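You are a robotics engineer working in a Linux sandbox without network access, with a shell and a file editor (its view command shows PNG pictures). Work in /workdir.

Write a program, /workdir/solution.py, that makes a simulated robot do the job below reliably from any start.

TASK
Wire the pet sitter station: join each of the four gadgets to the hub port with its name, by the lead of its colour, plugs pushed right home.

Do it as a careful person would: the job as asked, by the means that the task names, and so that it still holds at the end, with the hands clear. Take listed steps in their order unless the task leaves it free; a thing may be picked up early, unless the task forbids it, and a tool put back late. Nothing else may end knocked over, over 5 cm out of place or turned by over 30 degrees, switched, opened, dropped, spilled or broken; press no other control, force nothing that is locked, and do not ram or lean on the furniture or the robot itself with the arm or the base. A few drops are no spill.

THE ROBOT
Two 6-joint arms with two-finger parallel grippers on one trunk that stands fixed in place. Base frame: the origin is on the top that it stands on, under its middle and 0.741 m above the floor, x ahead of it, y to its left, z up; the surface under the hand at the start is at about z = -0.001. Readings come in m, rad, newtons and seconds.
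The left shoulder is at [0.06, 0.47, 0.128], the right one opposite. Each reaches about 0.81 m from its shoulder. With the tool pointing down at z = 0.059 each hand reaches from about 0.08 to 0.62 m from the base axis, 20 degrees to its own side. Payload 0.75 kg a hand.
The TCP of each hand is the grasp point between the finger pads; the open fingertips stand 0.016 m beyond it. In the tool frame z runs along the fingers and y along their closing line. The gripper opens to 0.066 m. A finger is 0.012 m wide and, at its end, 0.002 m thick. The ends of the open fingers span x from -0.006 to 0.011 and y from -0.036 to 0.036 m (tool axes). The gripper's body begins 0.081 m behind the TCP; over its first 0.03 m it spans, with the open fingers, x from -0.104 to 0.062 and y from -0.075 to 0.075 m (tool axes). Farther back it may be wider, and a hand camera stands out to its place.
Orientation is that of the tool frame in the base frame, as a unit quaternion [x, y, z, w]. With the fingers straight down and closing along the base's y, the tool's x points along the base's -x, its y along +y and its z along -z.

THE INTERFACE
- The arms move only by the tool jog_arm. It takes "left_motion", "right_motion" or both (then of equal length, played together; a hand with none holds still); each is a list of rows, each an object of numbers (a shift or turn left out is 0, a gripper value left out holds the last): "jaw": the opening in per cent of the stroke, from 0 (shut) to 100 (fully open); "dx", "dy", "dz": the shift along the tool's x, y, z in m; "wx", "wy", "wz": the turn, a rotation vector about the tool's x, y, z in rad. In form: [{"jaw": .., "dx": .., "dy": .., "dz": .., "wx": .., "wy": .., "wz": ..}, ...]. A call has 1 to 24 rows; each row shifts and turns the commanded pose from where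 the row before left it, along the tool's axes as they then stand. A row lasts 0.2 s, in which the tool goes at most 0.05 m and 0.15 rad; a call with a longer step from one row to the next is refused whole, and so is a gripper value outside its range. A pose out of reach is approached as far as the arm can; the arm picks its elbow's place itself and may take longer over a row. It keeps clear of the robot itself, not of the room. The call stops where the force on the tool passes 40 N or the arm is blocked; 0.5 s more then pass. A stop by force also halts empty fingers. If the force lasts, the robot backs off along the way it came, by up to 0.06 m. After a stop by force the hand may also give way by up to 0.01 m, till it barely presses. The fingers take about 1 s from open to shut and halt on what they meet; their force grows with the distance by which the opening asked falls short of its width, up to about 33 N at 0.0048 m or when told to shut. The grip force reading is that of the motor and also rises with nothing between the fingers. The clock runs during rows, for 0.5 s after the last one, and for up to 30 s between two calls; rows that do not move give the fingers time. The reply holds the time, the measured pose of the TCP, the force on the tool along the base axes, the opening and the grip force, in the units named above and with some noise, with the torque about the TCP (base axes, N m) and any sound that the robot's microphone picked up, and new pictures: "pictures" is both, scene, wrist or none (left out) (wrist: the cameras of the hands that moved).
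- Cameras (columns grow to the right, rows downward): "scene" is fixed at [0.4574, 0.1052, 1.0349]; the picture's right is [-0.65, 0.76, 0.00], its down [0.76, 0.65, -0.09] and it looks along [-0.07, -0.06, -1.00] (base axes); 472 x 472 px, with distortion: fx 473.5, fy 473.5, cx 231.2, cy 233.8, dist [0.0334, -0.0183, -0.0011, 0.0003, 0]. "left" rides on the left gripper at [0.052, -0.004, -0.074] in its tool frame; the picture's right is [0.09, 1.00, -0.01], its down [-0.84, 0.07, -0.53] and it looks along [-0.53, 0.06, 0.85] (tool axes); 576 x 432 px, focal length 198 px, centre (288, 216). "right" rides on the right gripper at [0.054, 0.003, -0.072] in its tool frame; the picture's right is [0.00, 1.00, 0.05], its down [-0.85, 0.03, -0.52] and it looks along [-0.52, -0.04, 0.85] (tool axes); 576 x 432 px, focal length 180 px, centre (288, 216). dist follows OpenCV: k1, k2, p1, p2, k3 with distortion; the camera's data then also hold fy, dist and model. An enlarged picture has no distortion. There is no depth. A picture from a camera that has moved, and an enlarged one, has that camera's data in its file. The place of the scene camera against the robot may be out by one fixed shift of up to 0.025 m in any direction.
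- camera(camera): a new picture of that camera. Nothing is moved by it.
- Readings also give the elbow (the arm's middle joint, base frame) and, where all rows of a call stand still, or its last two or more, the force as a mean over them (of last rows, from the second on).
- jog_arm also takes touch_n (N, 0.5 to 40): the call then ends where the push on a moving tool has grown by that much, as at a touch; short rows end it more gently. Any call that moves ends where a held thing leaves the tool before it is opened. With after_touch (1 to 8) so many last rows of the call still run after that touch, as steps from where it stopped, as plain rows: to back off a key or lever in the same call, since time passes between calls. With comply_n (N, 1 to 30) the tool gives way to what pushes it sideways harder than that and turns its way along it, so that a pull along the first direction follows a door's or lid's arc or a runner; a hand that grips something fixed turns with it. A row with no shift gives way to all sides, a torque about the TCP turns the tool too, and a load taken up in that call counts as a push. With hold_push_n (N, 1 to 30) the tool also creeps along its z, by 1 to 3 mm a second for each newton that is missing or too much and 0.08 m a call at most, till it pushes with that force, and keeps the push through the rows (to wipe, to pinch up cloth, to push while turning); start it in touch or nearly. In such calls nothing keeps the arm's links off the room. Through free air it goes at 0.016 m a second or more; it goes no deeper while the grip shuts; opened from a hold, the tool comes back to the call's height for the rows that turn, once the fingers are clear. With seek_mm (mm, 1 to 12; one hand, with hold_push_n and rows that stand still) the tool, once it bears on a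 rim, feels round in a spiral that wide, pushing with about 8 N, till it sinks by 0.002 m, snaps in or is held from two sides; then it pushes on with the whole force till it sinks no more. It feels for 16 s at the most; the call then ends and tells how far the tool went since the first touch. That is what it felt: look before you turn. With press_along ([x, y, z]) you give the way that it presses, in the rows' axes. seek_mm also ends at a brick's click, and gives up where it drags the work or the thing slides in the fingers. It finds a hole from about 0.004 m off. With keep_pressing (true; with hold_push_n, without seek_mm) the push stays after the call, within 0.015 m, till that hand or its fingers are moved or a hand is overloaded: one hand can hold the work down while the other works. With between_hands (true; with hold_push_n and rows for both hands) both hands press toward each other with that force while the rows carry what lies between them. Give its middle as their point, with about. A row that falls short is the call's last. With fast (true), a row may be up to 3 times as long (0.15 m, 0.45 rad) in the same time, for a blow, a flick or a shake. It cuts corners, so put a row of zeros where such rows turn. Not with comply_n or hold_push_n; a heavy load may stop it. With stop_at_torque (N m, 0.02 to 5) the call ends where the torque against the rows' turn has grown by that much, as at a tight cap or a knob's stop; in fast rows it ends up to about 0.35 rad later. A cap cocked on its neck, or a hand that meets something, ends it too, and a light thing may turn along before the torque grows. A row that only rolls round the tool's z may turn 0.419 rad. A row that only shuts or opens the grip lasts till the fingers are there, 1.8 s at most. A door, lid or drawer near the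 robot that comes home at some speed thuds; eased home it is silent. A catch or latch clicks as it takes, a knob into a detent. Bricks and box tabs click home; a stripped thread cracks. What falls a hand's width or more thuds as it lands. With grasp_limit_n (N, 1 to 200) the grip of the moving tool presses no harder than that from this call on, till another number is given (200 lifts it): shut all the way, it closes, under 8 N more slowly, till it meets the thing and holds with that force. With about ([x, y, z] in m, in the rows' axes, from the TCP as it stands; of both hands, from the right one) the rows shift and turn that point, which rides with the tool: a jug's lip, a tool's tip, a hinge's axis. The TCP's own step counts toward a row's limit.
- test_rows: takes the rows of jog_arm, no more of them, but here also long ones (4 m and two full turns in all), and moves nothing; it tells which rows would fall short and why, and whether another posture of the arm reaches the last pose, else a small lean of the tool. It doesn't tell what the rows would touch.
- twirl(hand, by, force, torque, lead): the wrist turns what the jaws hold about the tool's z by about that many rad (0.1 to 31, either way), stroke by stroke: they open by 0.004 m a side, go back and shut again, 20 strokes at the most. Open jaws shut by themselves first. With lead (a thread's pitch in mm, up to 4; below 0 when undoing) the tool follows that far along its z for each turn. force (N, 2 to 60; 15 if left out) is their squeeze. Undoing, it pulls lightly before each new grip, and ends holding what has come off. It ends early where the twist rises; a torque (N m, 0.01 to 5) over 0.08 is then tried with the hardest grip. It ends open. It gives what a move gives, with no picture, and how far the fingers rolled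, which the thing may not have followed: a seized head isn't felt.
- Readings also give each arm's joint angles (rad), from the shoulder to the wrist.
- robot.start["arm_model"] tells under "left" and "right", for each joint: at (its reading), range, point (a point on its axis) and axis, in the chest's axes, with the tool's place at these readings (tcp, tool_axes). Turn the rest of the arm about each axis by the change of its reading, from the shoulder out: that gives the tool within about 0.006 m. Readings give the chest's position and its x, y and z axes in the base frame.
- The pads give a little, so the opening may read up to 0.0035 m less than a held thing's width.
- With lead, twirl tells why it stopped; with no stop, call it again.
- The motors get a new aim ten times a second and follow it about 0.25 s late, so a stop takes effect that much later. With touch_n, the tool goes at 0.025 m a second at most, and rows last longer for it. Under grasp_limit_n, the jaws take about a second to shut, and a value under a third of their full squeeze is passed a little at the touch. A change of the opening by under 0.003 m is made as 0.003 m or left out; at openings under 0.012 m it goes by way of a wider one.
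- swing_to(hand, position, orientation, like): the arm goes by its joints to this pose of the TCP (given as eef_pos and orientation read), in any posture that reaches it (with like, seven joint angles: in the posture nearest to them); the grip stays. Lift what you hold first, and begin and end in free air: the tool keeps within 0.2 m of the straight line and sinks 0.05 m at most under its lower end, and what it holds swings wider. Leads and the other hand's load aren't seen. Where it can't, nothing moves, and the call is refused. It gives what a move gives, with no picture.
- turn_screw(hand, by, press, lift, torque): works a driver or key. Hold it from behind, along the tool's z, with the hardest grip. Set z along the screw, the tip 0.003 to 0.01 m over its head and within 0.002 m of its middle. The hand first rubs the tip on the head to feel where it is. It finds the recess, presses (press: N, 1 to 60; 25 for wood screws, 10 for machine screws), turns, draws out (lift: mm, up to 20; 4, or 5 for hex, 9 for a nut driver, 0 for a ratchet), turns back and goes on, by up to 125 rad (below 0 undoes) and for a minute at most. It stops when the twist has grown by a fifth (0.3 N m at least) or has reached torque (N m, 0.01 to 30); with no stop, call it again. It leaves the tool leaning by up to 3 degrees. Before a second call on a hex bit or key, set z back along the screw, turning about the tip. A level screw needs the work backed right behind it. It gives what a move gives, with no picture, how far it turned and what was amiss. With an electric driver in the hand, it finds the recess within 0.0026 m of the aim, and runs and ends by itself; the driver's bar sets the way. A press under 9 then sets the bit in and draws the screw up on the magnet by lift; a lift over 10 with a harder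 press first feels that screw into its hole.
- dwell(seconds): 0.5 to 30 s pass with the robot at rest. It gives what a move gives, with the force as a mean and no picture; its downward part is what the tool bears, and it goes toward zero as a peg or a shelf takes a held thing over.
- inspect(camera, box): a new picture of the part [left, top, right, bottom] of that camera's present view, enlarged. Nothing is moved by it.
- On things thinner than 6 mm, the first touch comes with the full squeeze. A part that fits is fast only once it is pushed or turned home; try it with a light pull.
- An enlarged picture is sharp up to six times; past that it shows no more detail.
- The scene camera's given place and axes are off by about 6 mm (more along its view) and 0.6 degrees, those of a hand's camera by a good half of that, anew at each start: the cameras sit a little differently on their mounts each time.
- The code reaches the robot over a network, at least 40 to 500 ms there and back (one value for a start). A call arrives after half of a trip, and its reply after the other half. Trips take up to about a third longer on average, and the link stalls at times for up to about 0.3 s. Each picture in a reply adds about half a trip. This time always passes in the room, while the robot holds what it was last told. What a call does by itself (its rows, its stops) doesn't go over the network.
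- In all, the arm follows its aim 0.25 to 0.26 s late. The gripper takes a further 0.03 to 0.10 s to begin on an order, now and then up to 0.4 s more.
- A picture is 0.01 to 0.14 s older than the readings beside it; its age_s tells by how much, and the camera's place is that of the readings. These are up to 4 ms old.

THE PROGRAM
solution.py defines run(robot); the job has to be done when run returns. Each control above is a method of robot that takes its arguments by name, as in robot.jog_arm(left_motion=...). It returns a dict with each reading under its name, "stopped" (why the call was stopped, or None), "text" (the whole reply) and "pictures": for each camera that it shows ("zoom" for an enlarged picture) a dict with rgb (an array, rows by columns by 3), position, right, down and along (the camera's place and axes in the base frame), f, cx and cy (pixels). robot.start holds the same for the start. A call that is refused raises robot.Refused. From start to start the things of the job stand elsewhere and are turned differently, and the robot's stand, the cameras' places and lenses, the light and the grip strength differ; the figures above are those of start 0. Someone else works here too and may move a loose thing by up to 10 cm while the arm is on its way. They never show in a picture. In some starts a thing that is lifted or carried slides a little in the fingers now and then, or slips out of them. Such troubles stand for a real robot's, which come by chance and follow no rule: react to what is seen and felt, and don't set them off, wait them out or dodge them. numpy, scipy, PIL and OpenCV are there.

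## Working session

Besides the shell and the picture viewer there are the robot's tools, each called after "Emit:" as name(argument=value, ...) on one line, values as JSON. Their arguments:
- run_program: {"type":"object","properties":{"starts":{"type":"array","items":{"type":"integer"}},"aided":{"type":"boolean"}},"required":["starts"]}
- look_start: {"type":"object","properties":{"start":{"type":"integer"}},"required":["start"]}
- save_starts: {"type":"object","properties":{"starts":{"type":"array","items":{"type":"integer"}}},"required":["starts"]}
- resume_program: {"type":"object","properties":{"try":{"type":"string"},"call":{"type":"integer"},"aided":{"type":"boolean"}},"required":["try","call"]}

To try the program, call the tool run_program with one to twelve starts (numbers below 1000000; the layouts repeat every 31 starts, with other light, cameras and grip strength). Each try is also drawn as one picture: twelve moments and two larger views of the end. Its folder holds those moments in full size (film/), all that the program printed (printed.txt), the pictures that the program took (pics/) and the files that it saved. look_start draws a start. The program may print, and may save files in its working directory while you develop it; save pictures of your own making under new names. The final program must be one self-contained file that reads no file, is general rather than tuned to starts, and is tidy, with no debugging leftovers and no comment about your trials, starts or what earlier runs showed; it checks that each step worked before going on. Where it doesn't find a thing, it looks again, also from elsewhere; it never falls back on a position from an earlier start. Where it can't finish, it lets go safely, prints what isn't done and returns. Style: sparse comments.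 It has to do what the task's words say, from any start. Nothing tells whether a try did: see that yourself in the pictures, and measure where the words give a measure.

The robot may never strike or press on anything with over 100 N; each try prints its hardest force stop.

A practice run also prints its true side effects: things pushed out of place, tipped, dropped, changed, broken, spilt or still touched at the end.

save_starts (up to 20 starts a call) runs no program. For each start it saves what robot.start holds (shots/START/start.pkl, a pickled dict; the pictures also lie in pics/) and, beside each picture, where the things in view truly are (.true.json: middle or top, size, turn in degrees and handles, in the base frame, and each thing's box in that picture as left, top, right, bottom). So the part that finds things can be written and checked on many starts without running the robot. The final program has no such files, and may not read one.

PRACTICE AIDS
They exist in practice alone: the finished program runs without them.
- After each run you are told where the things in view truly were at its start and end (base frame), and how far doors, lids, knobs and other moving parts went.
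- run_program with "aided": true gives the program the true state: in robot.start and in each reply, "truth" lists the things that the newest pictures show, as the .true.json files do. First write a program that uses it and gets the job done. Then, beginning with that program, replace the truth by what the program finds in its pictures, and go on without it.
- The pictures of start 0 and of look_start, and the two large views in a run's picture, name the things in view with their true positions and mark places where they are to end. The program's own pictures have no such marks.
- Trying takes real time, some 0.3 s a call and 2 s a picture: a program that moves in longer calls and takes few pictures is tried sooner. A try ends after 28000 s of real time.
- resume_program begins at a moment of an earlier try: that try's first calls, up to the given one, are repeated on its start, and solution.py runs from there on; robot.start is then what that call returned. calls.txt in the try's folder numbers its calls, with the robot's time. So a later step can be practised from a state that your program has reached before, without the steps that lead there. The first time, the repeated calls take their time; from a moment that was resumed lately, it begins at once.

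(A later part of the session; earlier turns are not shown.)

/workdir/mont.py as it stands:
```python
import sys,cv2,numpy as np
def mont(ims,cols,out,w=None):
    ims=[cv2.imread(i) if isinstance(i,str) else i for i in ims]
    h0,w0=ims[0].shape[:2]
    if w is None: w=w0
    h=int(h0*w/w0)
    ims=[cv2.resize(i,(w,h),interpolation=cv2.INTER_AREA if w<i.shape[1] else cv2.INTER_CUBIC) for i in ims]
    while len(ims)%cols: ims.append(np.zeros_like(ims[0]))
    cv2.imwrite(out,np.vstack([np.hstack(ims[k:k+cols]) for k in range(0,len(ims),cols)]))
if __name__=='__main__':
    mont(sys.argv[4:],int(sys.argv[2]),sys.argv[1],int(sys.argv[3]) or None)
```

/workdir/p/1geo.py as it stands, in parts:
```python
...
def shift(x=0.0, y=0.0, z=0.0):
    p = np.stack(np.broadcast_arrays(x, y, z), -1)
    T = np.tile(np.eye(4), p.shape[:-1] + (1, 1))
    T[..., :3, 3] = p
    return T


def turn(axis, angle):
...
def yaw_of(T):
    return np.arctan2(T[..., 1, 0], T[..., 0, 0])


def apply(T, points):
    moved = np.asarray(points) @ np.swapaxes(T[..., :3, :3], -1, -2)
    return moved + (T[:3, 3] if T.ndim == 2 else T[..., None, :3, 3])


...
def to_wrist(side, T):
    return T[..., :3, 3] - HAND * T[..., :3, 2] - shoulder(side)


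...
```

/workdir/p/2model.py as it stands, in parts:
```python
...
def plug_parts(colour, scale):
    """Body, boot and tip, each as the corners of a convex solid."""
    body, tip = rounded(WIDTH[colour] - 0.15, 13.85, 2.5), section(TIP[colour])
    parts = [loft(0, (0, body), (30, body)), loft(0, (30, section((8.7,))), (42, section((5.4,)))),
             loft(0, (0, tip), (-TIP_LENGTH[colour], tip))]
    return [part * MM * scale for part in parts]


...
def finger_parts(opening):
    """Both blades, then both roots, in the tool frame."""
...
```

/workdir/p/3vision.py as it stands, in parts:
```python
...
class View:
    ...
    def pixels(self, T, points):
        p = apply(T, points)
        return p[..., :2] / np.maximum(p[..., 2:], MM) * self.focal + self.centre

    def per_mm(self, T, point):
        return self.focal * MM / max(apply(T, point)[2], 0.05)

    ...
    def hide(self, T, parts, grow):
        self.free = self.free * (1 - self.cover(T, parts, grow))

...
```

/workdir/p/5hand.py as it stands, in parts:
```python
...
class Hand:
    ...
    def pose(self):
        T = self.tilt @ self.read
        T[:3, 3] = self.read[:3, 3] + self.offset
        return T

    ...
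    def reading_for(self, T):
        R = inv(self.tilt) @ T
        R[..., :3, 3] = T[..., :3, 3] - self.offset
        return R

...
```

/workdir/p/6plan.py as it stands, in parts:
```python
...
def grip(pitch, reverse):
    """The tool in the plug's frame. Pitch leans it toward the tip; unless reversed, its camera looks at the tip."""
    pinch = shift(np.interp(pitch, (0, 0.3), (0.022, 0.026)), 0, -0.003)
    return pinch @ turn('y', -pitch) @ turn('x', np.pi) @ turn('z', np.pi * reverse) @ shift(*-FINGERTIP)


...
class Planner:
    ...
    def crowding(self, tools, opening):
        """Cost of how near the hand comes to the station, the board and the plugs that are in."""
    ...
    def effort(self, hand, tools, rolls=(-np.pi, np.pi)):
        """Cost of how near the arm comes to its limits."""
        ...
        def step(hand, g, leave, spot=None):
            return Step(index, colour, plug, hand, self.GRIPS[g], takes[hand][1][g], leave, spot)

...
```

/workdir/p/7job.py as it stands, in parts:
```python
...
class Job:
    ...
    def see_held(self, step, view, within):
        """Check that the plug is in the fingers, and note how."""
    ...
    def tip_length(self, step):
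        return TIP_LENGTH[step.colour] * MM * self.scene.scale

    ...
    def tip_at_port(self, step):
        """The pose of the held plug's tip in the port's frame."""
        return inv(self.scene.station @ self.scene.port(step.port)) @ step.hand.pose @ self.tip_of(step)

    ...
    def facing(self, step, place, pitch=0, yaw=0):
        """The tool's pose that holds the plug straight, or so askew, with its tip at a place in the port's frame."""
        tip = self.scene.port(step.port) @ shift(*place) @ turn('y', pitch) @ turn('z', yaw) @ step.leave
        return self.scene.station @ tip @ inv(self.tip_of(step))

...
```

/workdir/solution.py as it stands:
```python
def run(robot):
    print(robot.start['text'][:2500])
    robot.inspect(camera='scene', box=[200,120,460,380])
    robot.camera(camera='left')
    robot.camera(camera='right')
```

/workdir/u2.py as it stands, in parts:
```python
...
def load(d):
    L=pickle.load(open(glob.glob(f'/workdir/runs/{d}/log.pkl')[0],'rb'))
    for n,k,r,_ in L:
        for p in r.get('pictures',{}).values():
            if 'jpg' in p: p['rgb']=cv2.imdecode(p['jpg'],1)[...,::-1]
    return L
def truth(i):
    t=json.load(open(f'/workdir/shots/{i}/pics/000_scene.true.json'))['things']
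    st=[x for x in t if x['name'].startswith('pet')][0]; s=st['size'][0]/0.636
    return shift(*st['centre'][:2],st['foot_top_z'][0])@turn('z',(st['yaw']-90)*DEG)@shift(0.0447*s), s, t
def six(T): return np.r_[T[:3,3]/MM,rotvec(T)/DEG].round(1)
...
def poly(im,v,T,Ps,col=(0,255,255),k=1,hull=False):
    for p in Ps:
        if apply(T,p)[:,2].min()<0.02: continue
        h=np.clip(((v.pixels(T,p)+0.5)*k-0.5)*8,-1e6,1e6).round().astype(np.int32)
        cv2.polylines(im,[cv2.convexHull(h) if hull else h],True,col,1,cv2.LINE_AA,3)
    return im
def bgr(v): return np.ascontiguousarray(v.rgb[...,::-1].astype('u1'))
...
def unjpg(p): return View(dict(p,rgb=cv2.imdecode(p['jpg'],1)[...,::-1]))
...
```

```bash
cd /workdir && ./mkfinal && cat u2.py p/rec.py; cat a42.py | head -50; grep -n 'def check_grip' -A16 p/7job.py; grep -n 'def line_up' -A14 p/7job.py; grep -n 'def see_tip' -A18 p/7job.py; grep -n 'def plug_in' -A26 p/7job.py
```

```text
1746 lines; >120: 0
import glob,json,pickle,time,sys
for _f in sorted(glob.glob('/workdir/p/[1-8]*.py')): exec(compile(open(_f).read(),_f,'exec'))
from mont import mont
np.set_printoptions(precision=3,suppress=True,linewidth=200)
def say(*a): pass
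def mark(**k): pass
def load(d):
    L=pickle.load(open(glob.glob(f'/workdir/runs/{d}/log.pkl')[0],'rb'))
    for n,k,r,_ in L:
        for p in r.get('pictures',{}).values():
            if 'jpg' in p: p['rgb']=cv2.imdecode(p['jpg'],1)[...,::-1]
    return L
def truth(i):
    t=json.load(open(f'/workdir/shots/{i}/pics/000_scene.true.json'))['things']
    st=[x for x in t if x['name'].startswith('pet')][0]; s=st['size'][0]/0.636
    return shift(*st['centre'][:2],st['foot_top_z'][0])@turn('z',(st['yaw']-90)*DEG)@shift(0.0447*s), s, t
def six(T): return np.r_[T[:3,3]/MM,rotvec(T)/DEG].round(1)
def dots(im,v,T,P,col=(0,255,255),k=1):
    for u in ((v.pixels(T,P)+0.5)*k-0.5).round().astype(int):
        if 0<=u[0]<im.shape[1] and 0<=u[1]<im.shape[0]: im[u[1],u[0]]=col
    return im
def poly(im,v,T,Ps,col=(0,255,255),k=1,hull=False):
    for p in Ps:
        if apply(T,p)[:,2].min()<0.02: continue
        h=np.clip(((v.pixels(T,p)+0.5)*k-0.5)*8,-1e6,1e6).round().astype(np.int32)
        cv2.polylines(im,[cv2.convexHull(h) if hull else h],True,col,1,cv2.LINE_AA,3)
    return im
def bgr(v): return np.ascontiguousarray(v.rgb[...,::-1].astype('u1'))
def plot(series,w=300,h=220,title='',line=True):
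    im=np.full((h,w,3),255,'u1'); X=np.concatenate([s[0] for s in series]); Y=np.concatenate([s[1] for s in series])
    x0,x1,y0,y1=X.min(),X.max(),Y.min(),Y.max()
    for (x,y),c in zip(series,[(255,0,0),(0,0,255),(0,150,0),(0,0,0),(200,0,200),(0,160,200)]*9):
        p=np.c_[10+(np.array(x)-x0)/(x1-x0+1e-9)*(w-20),h-15-(np.array(y)-y0)/(y1-y0+1e-9)*(h-35)].round().astype('i4')
        if line: cv2.polylines(im,[p],False,c,1,cv2.LINE_AA)
        for q in p: cv2.circle(im,tuple(map(int,q)),2,c,-1)
    cv2.putText(im,'%s x[%.3g,%.3g] y[%.3g,%.3g]'%(title,x0,x1,y0,y1),(2,12),0,0.4,(0,0,0)); return im
def unjpg(p): return View(dict(p,rgb=cv2.imdecode(p['jpg'],1)[...,::-1]))
def scene_of(q):
    sc=Scene.__new__(Scene); sc.__dict__.update(q['state']); sc.loose={c:list(v) for c,v in sc.loose.items()}; sc.filled=set(sc.filled); sc.seated=set(sc.filled); sc.__dict__.update({} if 'calibrated' in q['state'] else dict(calibrated=False)); sc.views=[unjpg(p) for p in q['pics']]
    for v in sc.views: v.pose=sc.camera
    return sc
import pickle
np.set_printoptions(precision=1,suppress=True,linewidth=200)
MAXFAIL=9
def six(T): return np.r_[T[:3,3]/MM,rotvec(T)/DEG].round(1)
class Rec:
    def __init__(s,robot): s.r=robot; s.start=robot.start; s.Refused=robot.Refused; s.log=[('start',{},robot.start,None)]; s.hands=[]; s.f=open('log.txt','w'); s.n=0
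    def __getattr__(s,n):
        def f(**k):
            r=getattr(s.r,n)(**k); q=dict(r); q['pictures']={c:dict({a:b for a,b in p.items() if a!='rgb'},jpg=cv2.imencode('.jpg',p['rgb'][...,::-1],[cv2.IMWRITE_JPEG_QUALITY,97])[1]) for c,p in r.get('pictures',{}).items()}; s.log.append((n,k,q,{h.name:dict(aim=h.aim.copy(),mount=h.mount,opening=h.opening,offset=h.offset.copy(),tilt=h.tilt) for h in s.hands}))
            if r.get('heard') and r['heard']!='snap': s.say('SOUND',r['heard'])
            return r
        return f
    def say(s,*a): print('%d'%(len(s.log)-1),*a,file=s.f,flush=True)
    def save(s):
        pickle.dump(s.log,open('log.pkl','wb'))
def begin(robot):
    global REC; REC=Rec(robot); return REC
def say(*a): REC.say(*a)
def mark(**k): list(REC.log[-1][2]['pictures'].values())[0].update(k)
def describe(st):
    REC.step=st
    g=np.argmin(abs(Planner.GRIPS-st.grip).sum((1,2))); f=lambda T:''.join('%s%d'%(c,v) for c,v in zip('xz',six(T)[[3,5]]) if abs(v)>0.5)
    REC.log[-1][2]['step']=dict(st._asdict(),hand=st.hand.name)
    return '%s%d (%d,%d,%d) '%(st.colour,st.port,*six(st.plug)[[0,1,5]])+'%s%s%d%s/%s'%(st.hand.name[0].upper(),'r' if Planner.REVERSE[g] else '',round(Planner.PITCH[g]/DEG),f(st.take),f(st.leave))+('' if st.spot is None else '>(%d,%d,%d)'%tuple(six(st.spot)[[0,1,5]]))
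def snapshot(job):
    sc=job.scene; im=np.ascontiguousarray(sc.rgb[...,::-1].astype('u1'))
    for c,P in [(c,P) for c in COLOURS for P in sc.loose[c]]+[(PORTS[i][0],sc.port(i)) for i in sc.filled]:
        for part in plug_parts(c,sc.scale): cv2.polylines(im,[cv2.convexHull((apply(P,part)[:,1::-1]*1000+(500-sc.middle*1000,80)).round().astype('i4'))],True,(0,255,255),1)
    cv2.putText(im,str(len(REC.log)-1),(5,25),0,0.9,(255,255,255),2); cv2.imwrite('survey%02d.jpg'%REC.n,im); REC.n+=1
    mark(state=dict(station=sc.station.copy(),scale=sc.scale,camera=sc.camera,loose=dict(sc.loose),cables=dict(sc.cables),filled=set(sc.filled),seated=set(sc.seated),tried=set(sc.tried),home=sc.home,calibrated=True,place=job.planner.place,places=job.planner.places))
    say('#survey q%.2f s%.3f'%(sc.q[0],sc.scale),six(sc.station),sc.scores[-4:])
# planner on a saved survey: a42.py RUN CALL
exec(open("a20.py").read().split("for i in map")[0])
def say(*a): print(*a)
S=pickle.load(open('surveys.pkl','rb'))
def planner_at(run,i):
    q=[q for q in S if q['run']==run and q['i']==i][0]
    sc=scene_of(q); sc.seated=set(q['state'].get('seated',sc.filled)); pl=Planner(sc,[H('left'),H('right')])
    later=[p for p in S if p['run']==run and p['state']['places']][0]
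    pl.places=later['state']['places']; pl.place=q['state']['place'] if q['state']['place'] is not None else pl.places[7]
    pl.assign(); return sc,pl
306:    def check_grip(self, step):
307-        """Can the arm still push the plug straight home, the way that it sits in the fingers?"""
308-        hand = step.hand
309-        tools = np.stack([self.facing(step, (x, 0, 0)) for x in (0.004, -self.tip_length(step))])
310-        stretch = norm(to_wrist(hand.side, hand.reading_for(tools[0])))
311-        tools = inv(self.scene.station) @ tools
312-        crowding, shallowness = self.planner.crowding(tools, 0.018).max(), apply(inv(self.held), FINGERTIP)[2]
313-        limits = (0.596, 4, -0.0005) if self.planner.failures(step.port) < 2 else (STRETCH, 8, 0.004)
314-        unable = np.isinf(self.planner.effort(hand, tools)).any()
315-        if unable or np.greater((stretch, crowding, shallowness), limits).any():
316-            say('askew %d %.1f %.1f' % (stretch / MM, crowding, shallowness / MM))  #DBG
317-            raise Setback(f'the {step.colour} plug sits badly in the fingers')
318-
319-    def plug_in(self, step):
320-        if step.port not in self.scene.proven:
321-            self.check_grip(step)
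322-            self.carry(step, self.facing(step, (0.025, 0, 0.003)))
260:    def line_up(self, step, aim):
261-        """Bring the tip just in front of the hole, aim (y, z) off its middle."""
262-        hand, axes = step.hand, self.scene.station[:3, :3]
263-        hand.move(self.facing(step, np.r_[0.009, aim]), 0.005)
264-        self.see_tip(step)
265-        for _ in range(4):
266-            hand.run_up(self.facing(step, np.r_[0.003, aim]), 0.006 * axes[:, 0], 0.0005)
267-            tip = self.see_tip(step)
268-            say('#line %.2f' % self.quality, six(tip), six(step.grip @ self.held))  #DBG
269-            if norm(tip[1:3, 3] - aim) < 0.0006:
270-                break
271-        say(' line%d %.2f' % (_, self.quality), six(tip), '%d' % (norm(to_wrist(hand.side, hand.read)) / MM))  #DBG
272-
273-    def push(self, step):
274-        """Push ever harder, rocking the plug so that it cannot jam, till it snaps home. Returns whether it did."""
241:    def see_tip(self, step, within=6):
242-        """Where the tip is, from one picture of both the plug and the port."""
243-        hand, scale, port = step.hand, self.scene.scale, self.scene.station @ self.scene.port(step.port)
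244-        margin = 14 + within
245-        view = hand.look(np.vstack([apply(port, box((0,), (-margin, margin), (-margin, margin + 7)) * MM),
246-                                    apply(hand.pose @ self.held, box((0, 44), (-10, 10), (0,)) * MM)]))
247-        self.see_held(step, view, within)
248-        seen = inv(hand.mount) @ self.held
249-        view.hide(seen, plug_parts(step.colour, scale), view.per_mm(seen, np.zeros(3)))
250-        spread = spread_of(within / 3, (within / 8) ** 2)
251-        if not self.locate(hand, view, PORTS[step.port][1] * MM * scale, spread, within + 2):
252-            raise Setback('the port does not show')
253-        return self.tip_at_port(step)
254-
255-    def facing(self, step, place, pitch=0, yaw=0):
256-        """The tool's pose that holds the plug straight, or so askew, with its tip at a place in the port's frame."""
257-        tip = self.scene.port(step.port) @ shift(*place) @ turn('y', pitch) @ turn('z', yaw) @ step.leave
258-        return self.scene.station @ tip @ inv(self.tip_of(step))
259-
319:    def plug_in(self, step):
320-        if step.port not in self.scene.proven:
321-            self.check_grip(step)
322-            self.carry(step, self.facing(step, (0.025, 0, 0.003)))
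323-        self.see_tip(step, 14)
324-        self.steady_station(step)
325-        self.scene.tried.add(step.port)
326-        self.see_tip(step)
327-        for aim in np.array([(0, 0), (0, -1), (0, 1), (0, 0)]) * MM:
328-            try:
329-                if not self.in_hole(step):
330-                    self.withdraw(step)
331-                    if aim.any():
332-                        self.check_grip(step)
333-                    self.line_up(step, aim)
334-                if self.push(step):
335-                    self.scene.seated.add(step.port)
336-                    break
337-                self.withdraw(step)
338-            except Stopped as stop:
339-                say('STOP', stop, *self.trail, step.hand.force.round(), step.hand.partner.force.round())  #DBG
340-                step.hand.relax()
341-            self.see_tip(step, 14)
342-        else:
343-            raise Setback(f'the {step.colour} plug does not go in')
344-        self.release(step)
345-
```

```bash
cd /workdir && P=runs/030_start244/pics && python mont.py v/s244.png 4 400 $P/295_zoom.png $P/296_zoom.png $P/301_right.png $P/302_zoom.png $P/304_zoom.png $P/318_zoom.png $P/329_zoom.png $P/330_zoom.png; ls runs/031_start219/pics/*.png | tail -4
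```

```text
runs/031_start219/pics/159_zoom.png
runs/031_start219/pics/160_left.png
runs/031_start219/pics/161_right.png
```

View /workdir/v/s244.png

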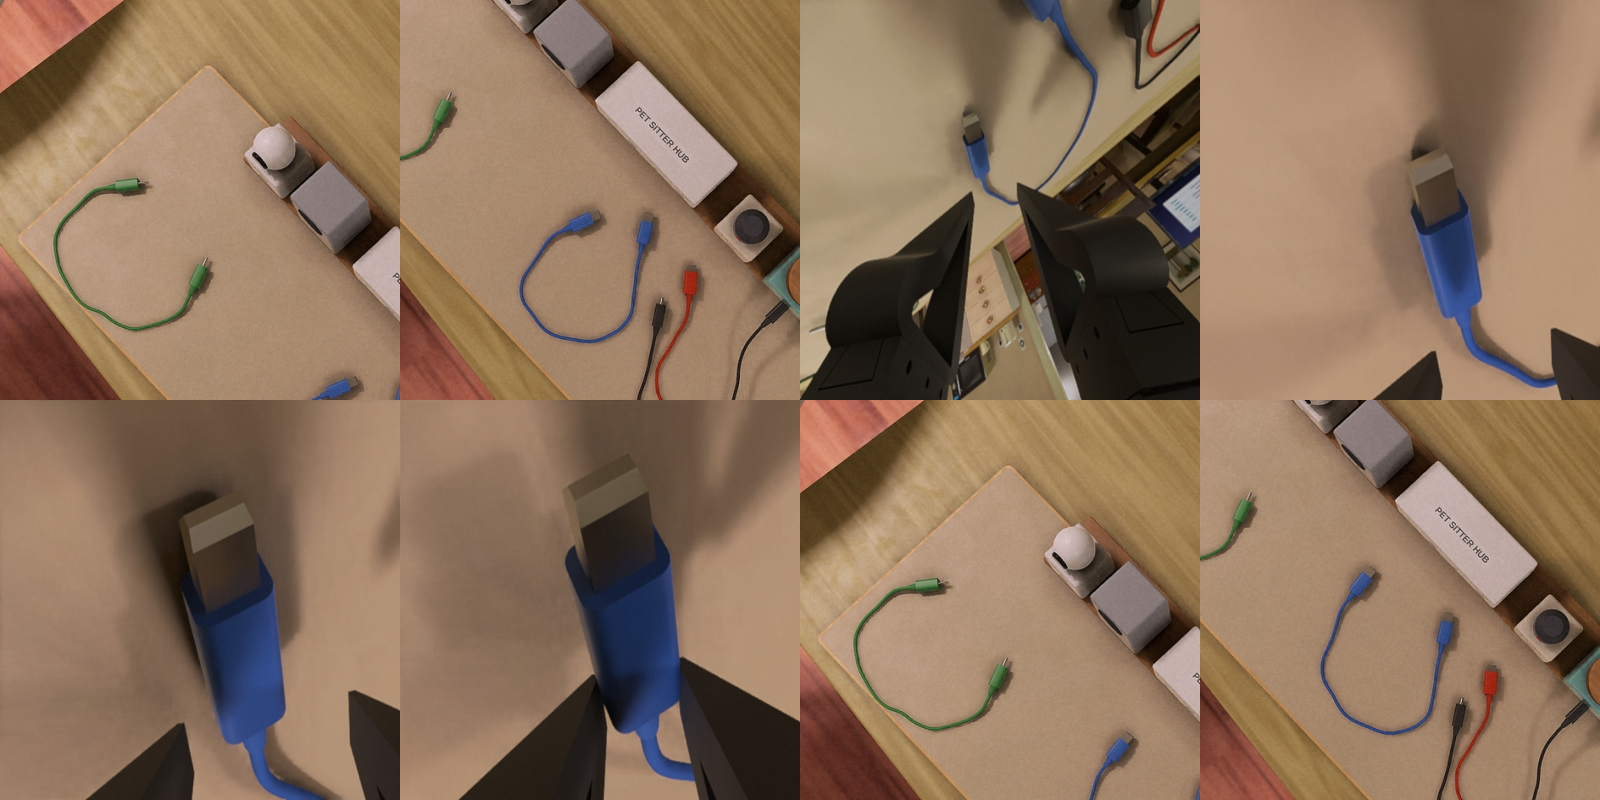

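```bash
cd /workdir && grep -n 'mark(' p/*.py | cut -c1-220; cat > a44.py <<'EOF'
# grip-check figures at every look during plug_in
from u2 import *
from multiprocessing import Pool
def one(d):
    L=pickle.load(open(d+'/log.pkl','rb'))
    class F: start=L[0][2]
    job=Job(F); step=None; out=[]; rows=[]
    def flush():
        if rows: out.append((d[-12:],step.port,step.hand.name,list(rows))); rows.clear()
    for i,(n,k,r,hs) in enumerate(L):
        for p in r.get('pictures',{}).values():
            if 'state' in p:
                st=dict(p['state']); st.pop('place'); st.pop('places'); job.scene.__dict__.update(st)
            if 'TP' in p and step is not None and step.spot is None and hs[step.hand.name]['opening']<0.02 and i+1<len(L):
                h=step.hand; s=L[i+1][3][h.name]; h.offset,h.tilt,h.mount=s['offset'],s['tilt'],s['mount']
                h.read=View(dict(p,rgb=np.zeros((2,2,3)))).pose@inv(h.given_mount)
                job.held=h.mount@p['TP']
                tools=np.stack([job.facing(step,(x,0,0)) for x in (0.004,-job.tip_length(step))])
                stretch=norm(to_wrist(h.side,h.reading_for(tools[0]))); tools=inv(job.scene.station)@tools
                rows.append((i,job.tip_at_port(step)[0,3]/MM,stretch/MM,job.planner.crowding(tools,0.018).max(),apply(inv(job.held),FINGERTIP)[2]/MM,np.isinf(job.planner.effort(h,tools)).any(),six(step.grip@job.held)[4]))
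        if 'step' in r:
            flush(); step=Step(**dict(r['step'],hand=job.hands[r['step']['hand']=='right']))
    flush(); return out
if __name__=='__main__':
    R=sum(Pool(4).map(one,sorted(glob.glob('runs/02[567]_start*'))),[])
    pickle.dump(R,open('grips.pkl','wb'))
    n=0
    for d,port,h,rows in R:
        A=np.array(rows,float); pre=A[A[:,1]>0.5]
        if len(pre)<2: continue
        n+=1
        if pre[1:,2].max()>596 or pre[1:,3].max()>4 or pre[1:,4].max()>-0.5 or pre[1:,5].any():
            print(d,port,h,int(A[0,0]),'first',A[0,2:].round(1),'max',pre[1:,2:6].max(0).round(1),'pitch',pre[:,6].round(0),'end x %.1f'%A[-1,1],len(A))
    print(n)
EOF
ls runs | grep '^02[567]' | tr '\n' ' '; timeout 550 python a44.py
```

```text
p/7job.py:31:        mark(TS=seen, s=self.scene.scale); was = hand.pose  #DBG
p/7job.py:105:        mark(TP=seen, col=step.colour, s=self.scene.scale); d = six(inv(plug) @ camera @ seen); say('#' * bool(quality > 0.7 and abs(d).max() < 10) + 'plug %.2f' % quality, d.round())  #DBG
p/7job.py:124:        mark(TP=seen, col=step.colour, s=self.scene.scale); self.quality = quality  #DBG
p/rec.py:19:def mark(**k): list(REC.log[-1][2]['pictures'].values())[0].update(k)
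p/rec.py:30:    mark(state=dict(station=sc.station.copy(),scale=sc.scale,camera=sc.camera,loose=dict(sc.loose),cables=dict(sc.cables),filled=set(sc.filled),seated=set(sc.seated),tried=set(sc.tried),home=sc.home,calibrate
025_start40 026_start1 026_start20 026_start33 026_start44 026_start48 026_start54 026_start58 026_start6 026_start60 026_start72 027_start35 027_start47 027_start52 027_start53 027_start55 027_start57 027_start59 027_start61 027_start71 027_start75 027_start79 027_start85 /026_start20 2 right 501 first [594.5   0.1  -3.5   0.   -1.4] max [597.4   0.1  -2.4   0. ] pitch [-1. -1. -1. -0. -0.] end x -15.0 9
/026_start44 7 left 61 first [389.2   0.5   1.3   0.   -8.2] max [388.6   1.3   1.7   0. ] pitch [-8. -8. -6. -8. -8. -8.] end x -8.0 10
/026_start44 3 left 394 first [564.1   0.2  -0.3   0.   -1.7] max [562.3   0.2  -0.4   0. ] pitch [-2. -1.] end x 24.4 2
/026_start48 3 left 297 first [584.6   0.6  -3.2   0.   -0.9] max [633.    0.6  -1.6   1. ] pitch [ -1.  -1.  -2.  -4.  -3.  -3. -26. -26. -26. -26. -26. -26. -27. -26. -27. -26. -27. -26. -27. -27. -27. -27. -24. -24. -24. -24. -24. -24. -23.] end x 11.7 50
/026_start54 7 left 157 first [566.8   0.    0.7   0.   -7.6] max [541.2   0.    5.3   0. ] pitch [-8. -0. -0. -0. -0.] end x -10.4 11
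/026_start54 3 left 450 first [565.    0.3  -1.7   0.    0.5] max [562.    1.6   0.1   0. ] pitch [0. 1. 2. 6. 8. 9.] end x -12.3 12
s/026_start6 2 right 539 first [589.9   2.8  -2.4   0.   -0.6] max [582.1   4.6  -2.7   0. ] pitch [-1. -0.  0.  0. -0. -2.] end x -13.3 11
/026_start60 7 left 154 first [508.5   0.   -0.4   0.   -1.9] max [506.    0.    0.3   0. ] pitch [-2. -1. -1. -2. -2.] end x -9.5 10
/026_start72 0 right 392 first [458.5   0.   -1.4   0.   -0.7] max [461.1   0.2  -0.2   0. ] pitch [-1.  1.  2. -2. -3. -2. -2.] end x -12.9 13
/027_start52 7 left 72 first [442.6   0.9  -2.3   0.   -0.2] max [440.5   1.   -2.    1. ] pitch [-0.  0. -0. -0. -0.  0.  0.] end x -9.6 12
/027_start79 3 left 271 first [591.6   0.5  -3.4   0.   -1.8] max [596.3   0.4  -3.5   0. ] pitch [-2. -3. -3. -5. -5. -4.] end x -11.4 10
181
```

```bash
cd /workdir && cmp solution.py old/final030.py && echo "solution.py is the final030 build" && python mont.py v/s031.png 3 520 runs/031_start219/pics/159_zoom.png runs/031_start219/pics/160_left.png runs/031_start219/pics/161_right.png
```

```text
solution.py is the final030 build
```

Emit:
save_starts(starts=[219])

```text
shots/219: start.pkl, pics/000_scene.true.json, pics/000_right.true.json, pics/000_left.true.json
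```

View /workdir/v/s031.png

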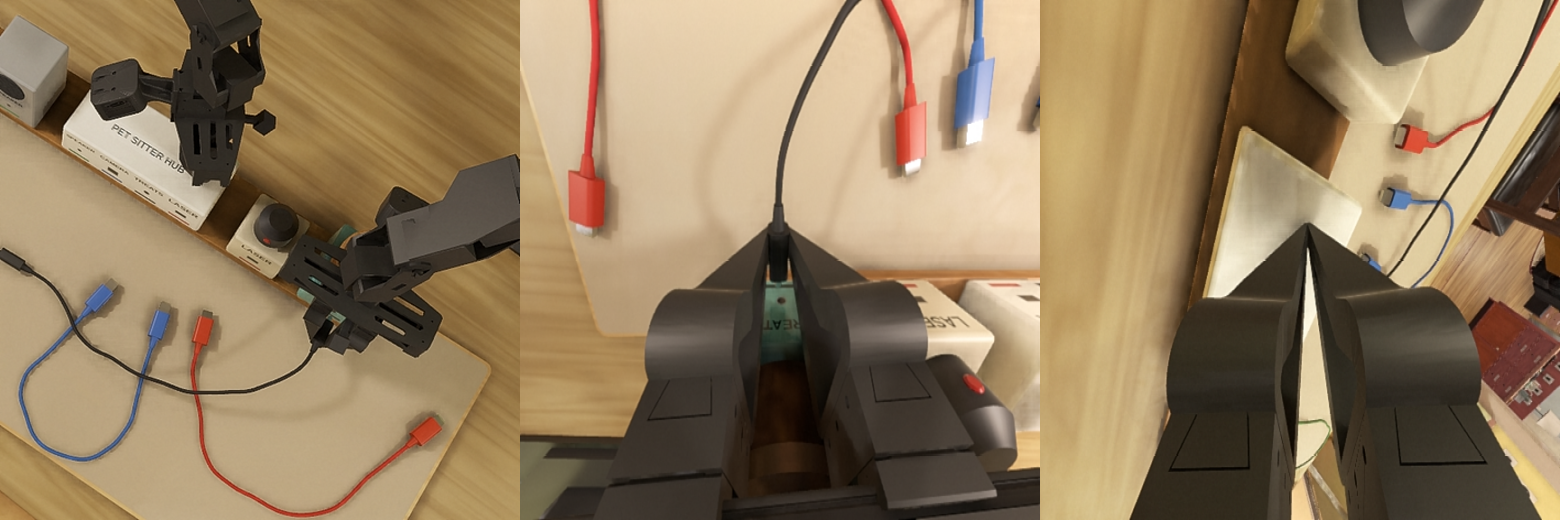

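```bash
cd /workdir && cat > a45.py <<'EOF'
from u2 import *
class F: start=pickle.load(open('shots/219/start.pkl','rb'))
job=Job(F); h=job.hands[0]; h.opening=0.0118
ST,s,_=truth(219); job.scene.station=shift(-0.036)@ST; job.scene.scale=s
def pic(n):
    d=json.load(open(f'runs/030_start219/pics/{n}_zoom.json')); d['rgb']=cv2.imread(f'runs/030_start219/pics/{n}_zoom.png')[...,::-1]
    v=View(d); h.read=v.pose@inv(h.given_mount); v.hide(inv(h.mount),finger_parts(h.opening),v.focal/200+1); return v
v=pic(113); print('tool at pick',six(turn('x',np.pi)@turn('z',-yaw_of(h.read))@h.read))
for pitch in (0,-4):
    step=Step(7,'black',None,h,grip(pitch*DEG,False),np.eye(4),np.eye(4),None); job.held=inv(step.grip); ims=[]
    for n,w in [(113,10),(121,14),(131,6),(133,6),(139,6),(144,6),(150,6),(156,6),(159,14)]:
        v=pic(n); job.see_held(step,v,w)
        tools=inv(job.scene.station)@np.stack([job.facing(step,(x,0,0)) for x in (0.004,-job.tip_length(step))])
        print(pitch,n,'q %.2f'%job.quality,six(step.grip@job.held),'crowd %.1f'%job.planner.crowding(tools,0.018).max(),'shallow %.1f'%(apply(inv(job.held),FINGERTIP)[2]/MM))
        T=inv(h.mount)@job.held; im=(255*(bgr(v)/255)**0.55).astype('u1'); im=cv2.resize(im,None,fx=2,fy=2,interpolation=cv2.INTER_CUBIC)
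        poly(im,v,T,plug_parts('black',s),k=2,hull=True); c=(v.pixels(T,np.array([[0.015,0,0]]))[0]*2).astype(int)
        im=cv2.copyMakeBorder(im,300,300,300,300,0)[c[1]:c[1]+600,c[0]+150:c[0]+450]; ims.append(im)
    mont(ims,5,f'v/h219_{-pitch}.png')
EOF
python a45.py; grep -n 'def see_held' -A18 p/7job.py
```

```text
tool at pick [486.2 -57.2 -45.2  -9.3   1.5   0.1]
0 113 q 0.74 [ 0.3  0.1 -0.7 -0.2 -0.7  0.1] crowd 1.2 shallow -2.6
0 121 q 0.73 [ 0.6  0.1 -0.9 -0.  -5.  -0.2] crowd 0.3 shallow -3.9
0 131 q 0.69 [ 0.7  0.1 -0.8 -0.1 -4.8 -0. ] crowd 0.3 shallow -4.0
0 133 q 0.73 [ 0.5  0.1  1.4  0.1 12.5 -0.5] crowd 13.9 shallow 0.4
0 139 q 0.73 [ 0.3  0.1  0.9 -0.2 10.7 -0.4] crowd 11.6 shallow 0.2
0 144 q 0.76 [ 0.2  0.1  0.7 -0.4  9.7 -0.3] crowd 10.5 shallow 0.0
0 150 q 0.87 [ 1.1  0.2  2.8 -1.1 17.3 -0.5] crowd 22.8 shallow 0.7
0 156 q 0.74 [ 0.5  0.   1.5 -1.2 13.6 -0.2] crowd 16.5 shallow 0.6
0 159 q 0.72 [ 0.2  0.   0.9 -1.  11.  -0.2] crowd 12.6 shallow 0.4
-4 113 q 0.74 [ 0.6  0.1  0.8 -0.1  3.2  0.1] crowd 1.2 shallow -2.6
-4 121 q 0.73 [ 0.8  0.1  0.6 -0.  -1.  -0.2] crowd 0.3 shallow -4.0
-4 131 q 0.69 [ 0.9  0.1  0.7 -0.1 -0.8 -0. ] crowd 0.3 shallow -4.0
-4 133 q 0.73 [ 0.8  0.1  2.8  0.1 16.4 -0.5] crowd 13.7 shallow 0.4
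-4 139 q 0.74 [ 0.6  0.1  2.3 -0.2 14.2 -0.4] crowd 11.0 shallow 0.2
-4 144 q 0.74 [ 0.6  0.1  2.4 -0.4 14.5 -0.3] crowd 11.5 shallow 0.1
-4 150 q 0.87 [ 1.8  0.2  4.6 -1.4 22.4 -0.4] crowd 25.0 shallow 0.7
-4 156 q 0.75 [ 0.9  0.   3.2 -1.3 18.  -0.1] crowd 17.3 shallow 0.6
-4 159 q 0.71 [ 0.6  0.   2.4 -1.1 15.3 -0.1] crowd 13.1 shallow 0.4
110:    def see_held(self, step, view, within):
111-        """Check that the plug is in the fingers, and note how."""
112-        hand, scale = step.hand, self.scene.scale
113-        # The fingers centre a plug and square it up, so it is sought like that first.
114-        pinch = inv(step.grip) @ shift(0.023)
115-        slip = inv(pinch) @ self.held @ shift(0.023)
116-        centred = nudge(pinch, np.r_[slip[:3, 3], rotvec(slip)] * (1, 0, 0.7, 1, 1, 0)) @ shift(-0.023)
117-        centred, last = inv(hand.mount) @ centred, inv(hand.mount) @ self.held
118-        seen, quality = fit_plug(view, centred, scale, step.colour, spread_of((3, 0.3, 1.5), (1.5, 5, 0.6)), within)
119-        if quality < 0.7:
120-            other = fit_tilted_plug(view, last, scale, step.colour, spread_of((4, 1, 3), (4, 6, 2)), within, (0,))
121-            say('#wide %.2f %.2f' % (quality, other[1]))  #DBG
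122-            if other[1] > quality + 0.08:
123-                seen, quality = other
124-        mark(TP=seen, col=step.colour, s=self.scene.scale); self.quality = quality  #DBG
125-        if quality < 0.45 or hand.opening < 0.008:
126-            raise Setback(f'the {step.colour} plug does not show in the fingers')
127-        self.held = hand.mount @ seen
128-
```

View /workdir/v/h219_4.png

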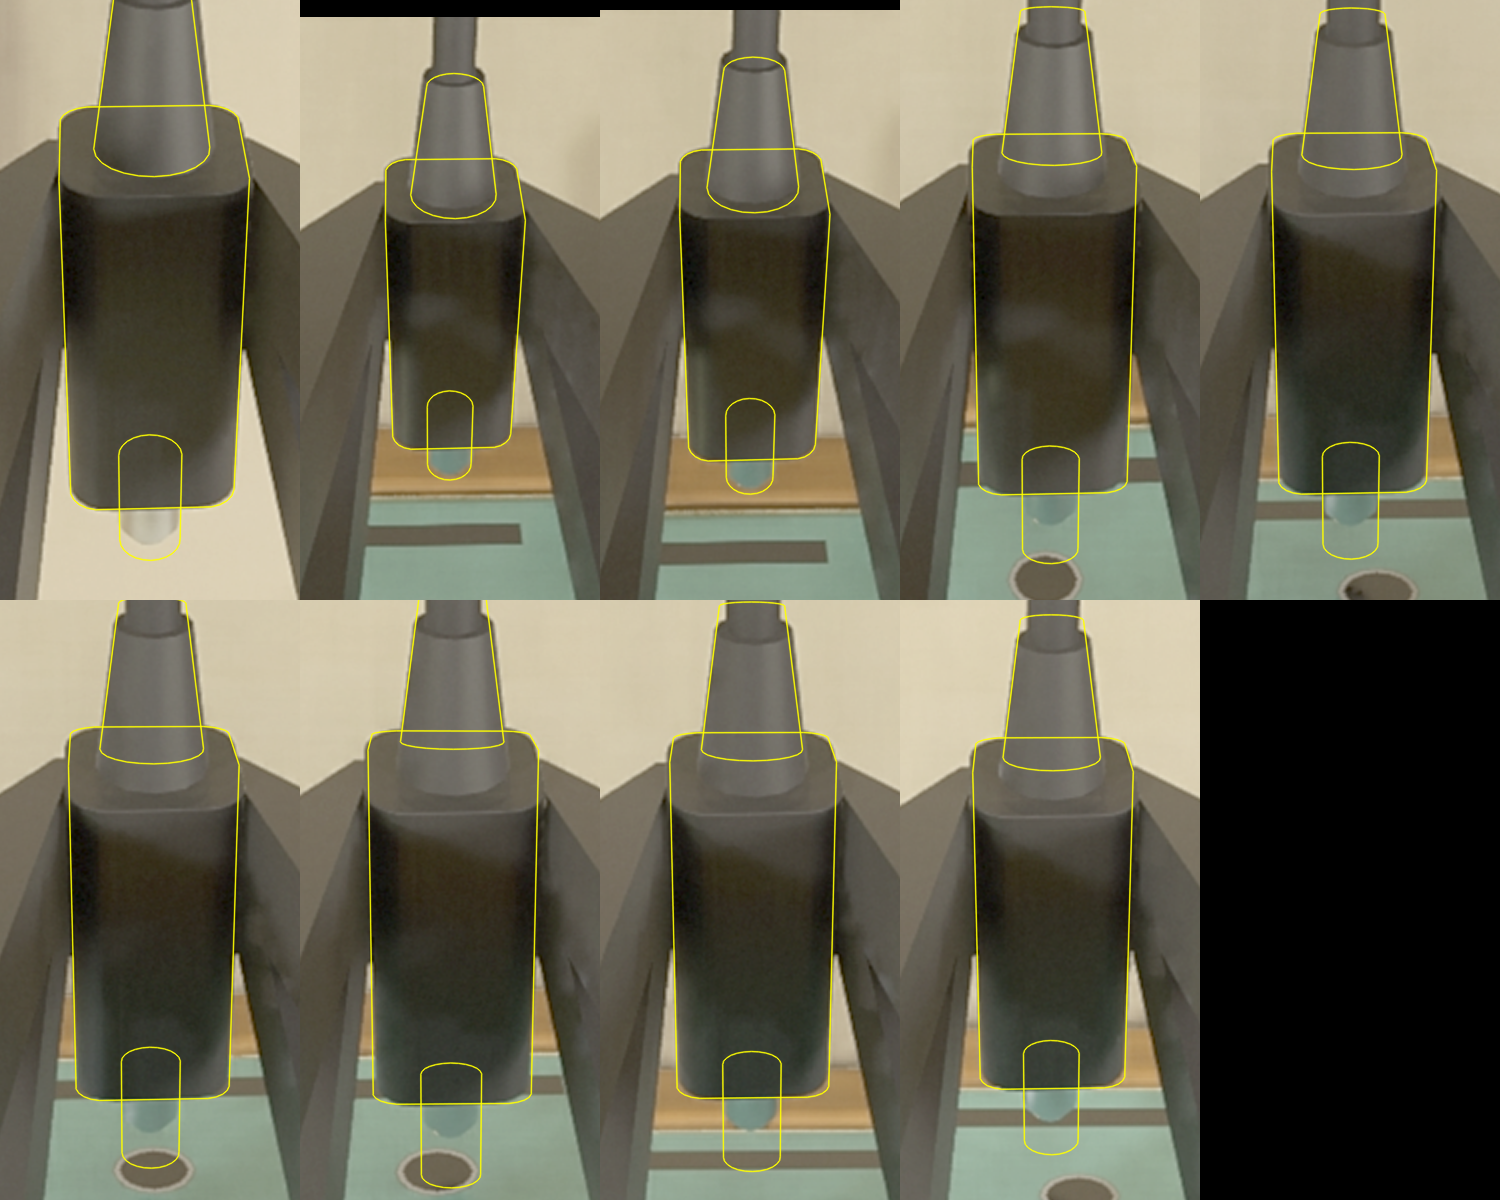

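```bash
cd /workdir && cat > a46.py <<'EOF'
# collect sequences of held-plug pictures -> held.pkl
from u2 import *
from multiprocessing import Pool
def one(d):
    L=pickle.load(open(d+'/log.pkl','rb')); out=[]; cur=None
    for i,(n,k,r,hs) in enumerate(L):
        for p in r.get('pictures',{}).values():
            if 'TP' in p and cur is not None and hs[cur['step']['hand']]['opening']<0.02:
                s=hs[cur['step']['hand']]
                cur['frames'].append(dict(i=i,pic={a:b for a,b in p.items() if a!='state'},opening=s['opening'],mount=s['mount'],snapped=cur['snap']))
        if cur is not None and 'snap' in str(r.get('heard')): cur['snap']=True
        if 'step' in r:
            cur=dict(run=d[5:],step=r['step'],frames=[],snap=False); out.append(cur)
    return [c for c in out if c['frames']]
if __name__=='__main__':
    R=sum(Pool(4).map(one,[d[:-8] for d in sorted(glob.glob('runs/02[0-7]_start*/log.pkl')+glob.glob('runs/01[5-9]_start*/log.pkl'))]),[])
    class F: start=pickle.load(open('shots/219/start.pkl','rb'))
    job=Job(F); h=job.hands[0]; fr=[]
    for n in (113,121,131,133,139,144,150,156,159):
        d=json.load(open(f'runs/030_start219/pics/{n}_zoom.json')); d['jpg']=cv2.imencode('.png',cv2.imread(f'runs/030_start219/pics/{n}_zoom.png'))[1]; d['s']=0.923
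        fr.append(dict(i=n,pic=d,opening=0.0118,mount=h.mount,snapped=False))
    R.append(dict(run='030_start219',step=dict(port=7,colour='black',plug=None,hand='left',grip=grip(-4*DEG,False),take=np.eye(4),leave=np.eye(4),spot=None),frames=fr,snap=False))
    R=[c for c in R if c['step']['colour']=='black']
    pickle.dump(R,open('held.pkl','wb')); print(len(R),sum(len(c['frames']) for c in R),sum(len(c['frames'])>3 for c in R))
    ims=[]
    for c in R:
        if len(c['frames'])>4 and 'TP' in c['frames'][3]['pic'] and c['run']>='026':
            f=c['frames'][4]; v=unjpg(f['pic']); T=f['pic']['TP']; k=6.0/v.per_mm(T,np.array([0.02,0,0]))
            im=cv2.resize((255*(bgr(v)/255)**0.55).astype('u1'),None,fx=k,fy=k,interpolation=cv2.INTER_CUBIC)
            poly(im,v,T,plug_parts('black',f['pic']['s'])[2:],k=k,hull=True); q=(v.pixels(T,np.array([[0.02,0,0]]))[0]*k).astype(int)
            im=cv2.copyMakeBorder(im,300,300,300,300,0)[q[1]+160:q[1]+430,q[0]+235:q[0]+365].copy(); cv2.putText(im,c['run'][1:3]+'_'+c['run'][9:]+' %d'%c['step']['port'],(2,12),0,0.45,(255,0,0)); ims.append(im)
    mont(ims,12,'v/held.png')
EOF
timeout 550 python a46.py
```

```text
153 1235 99
```

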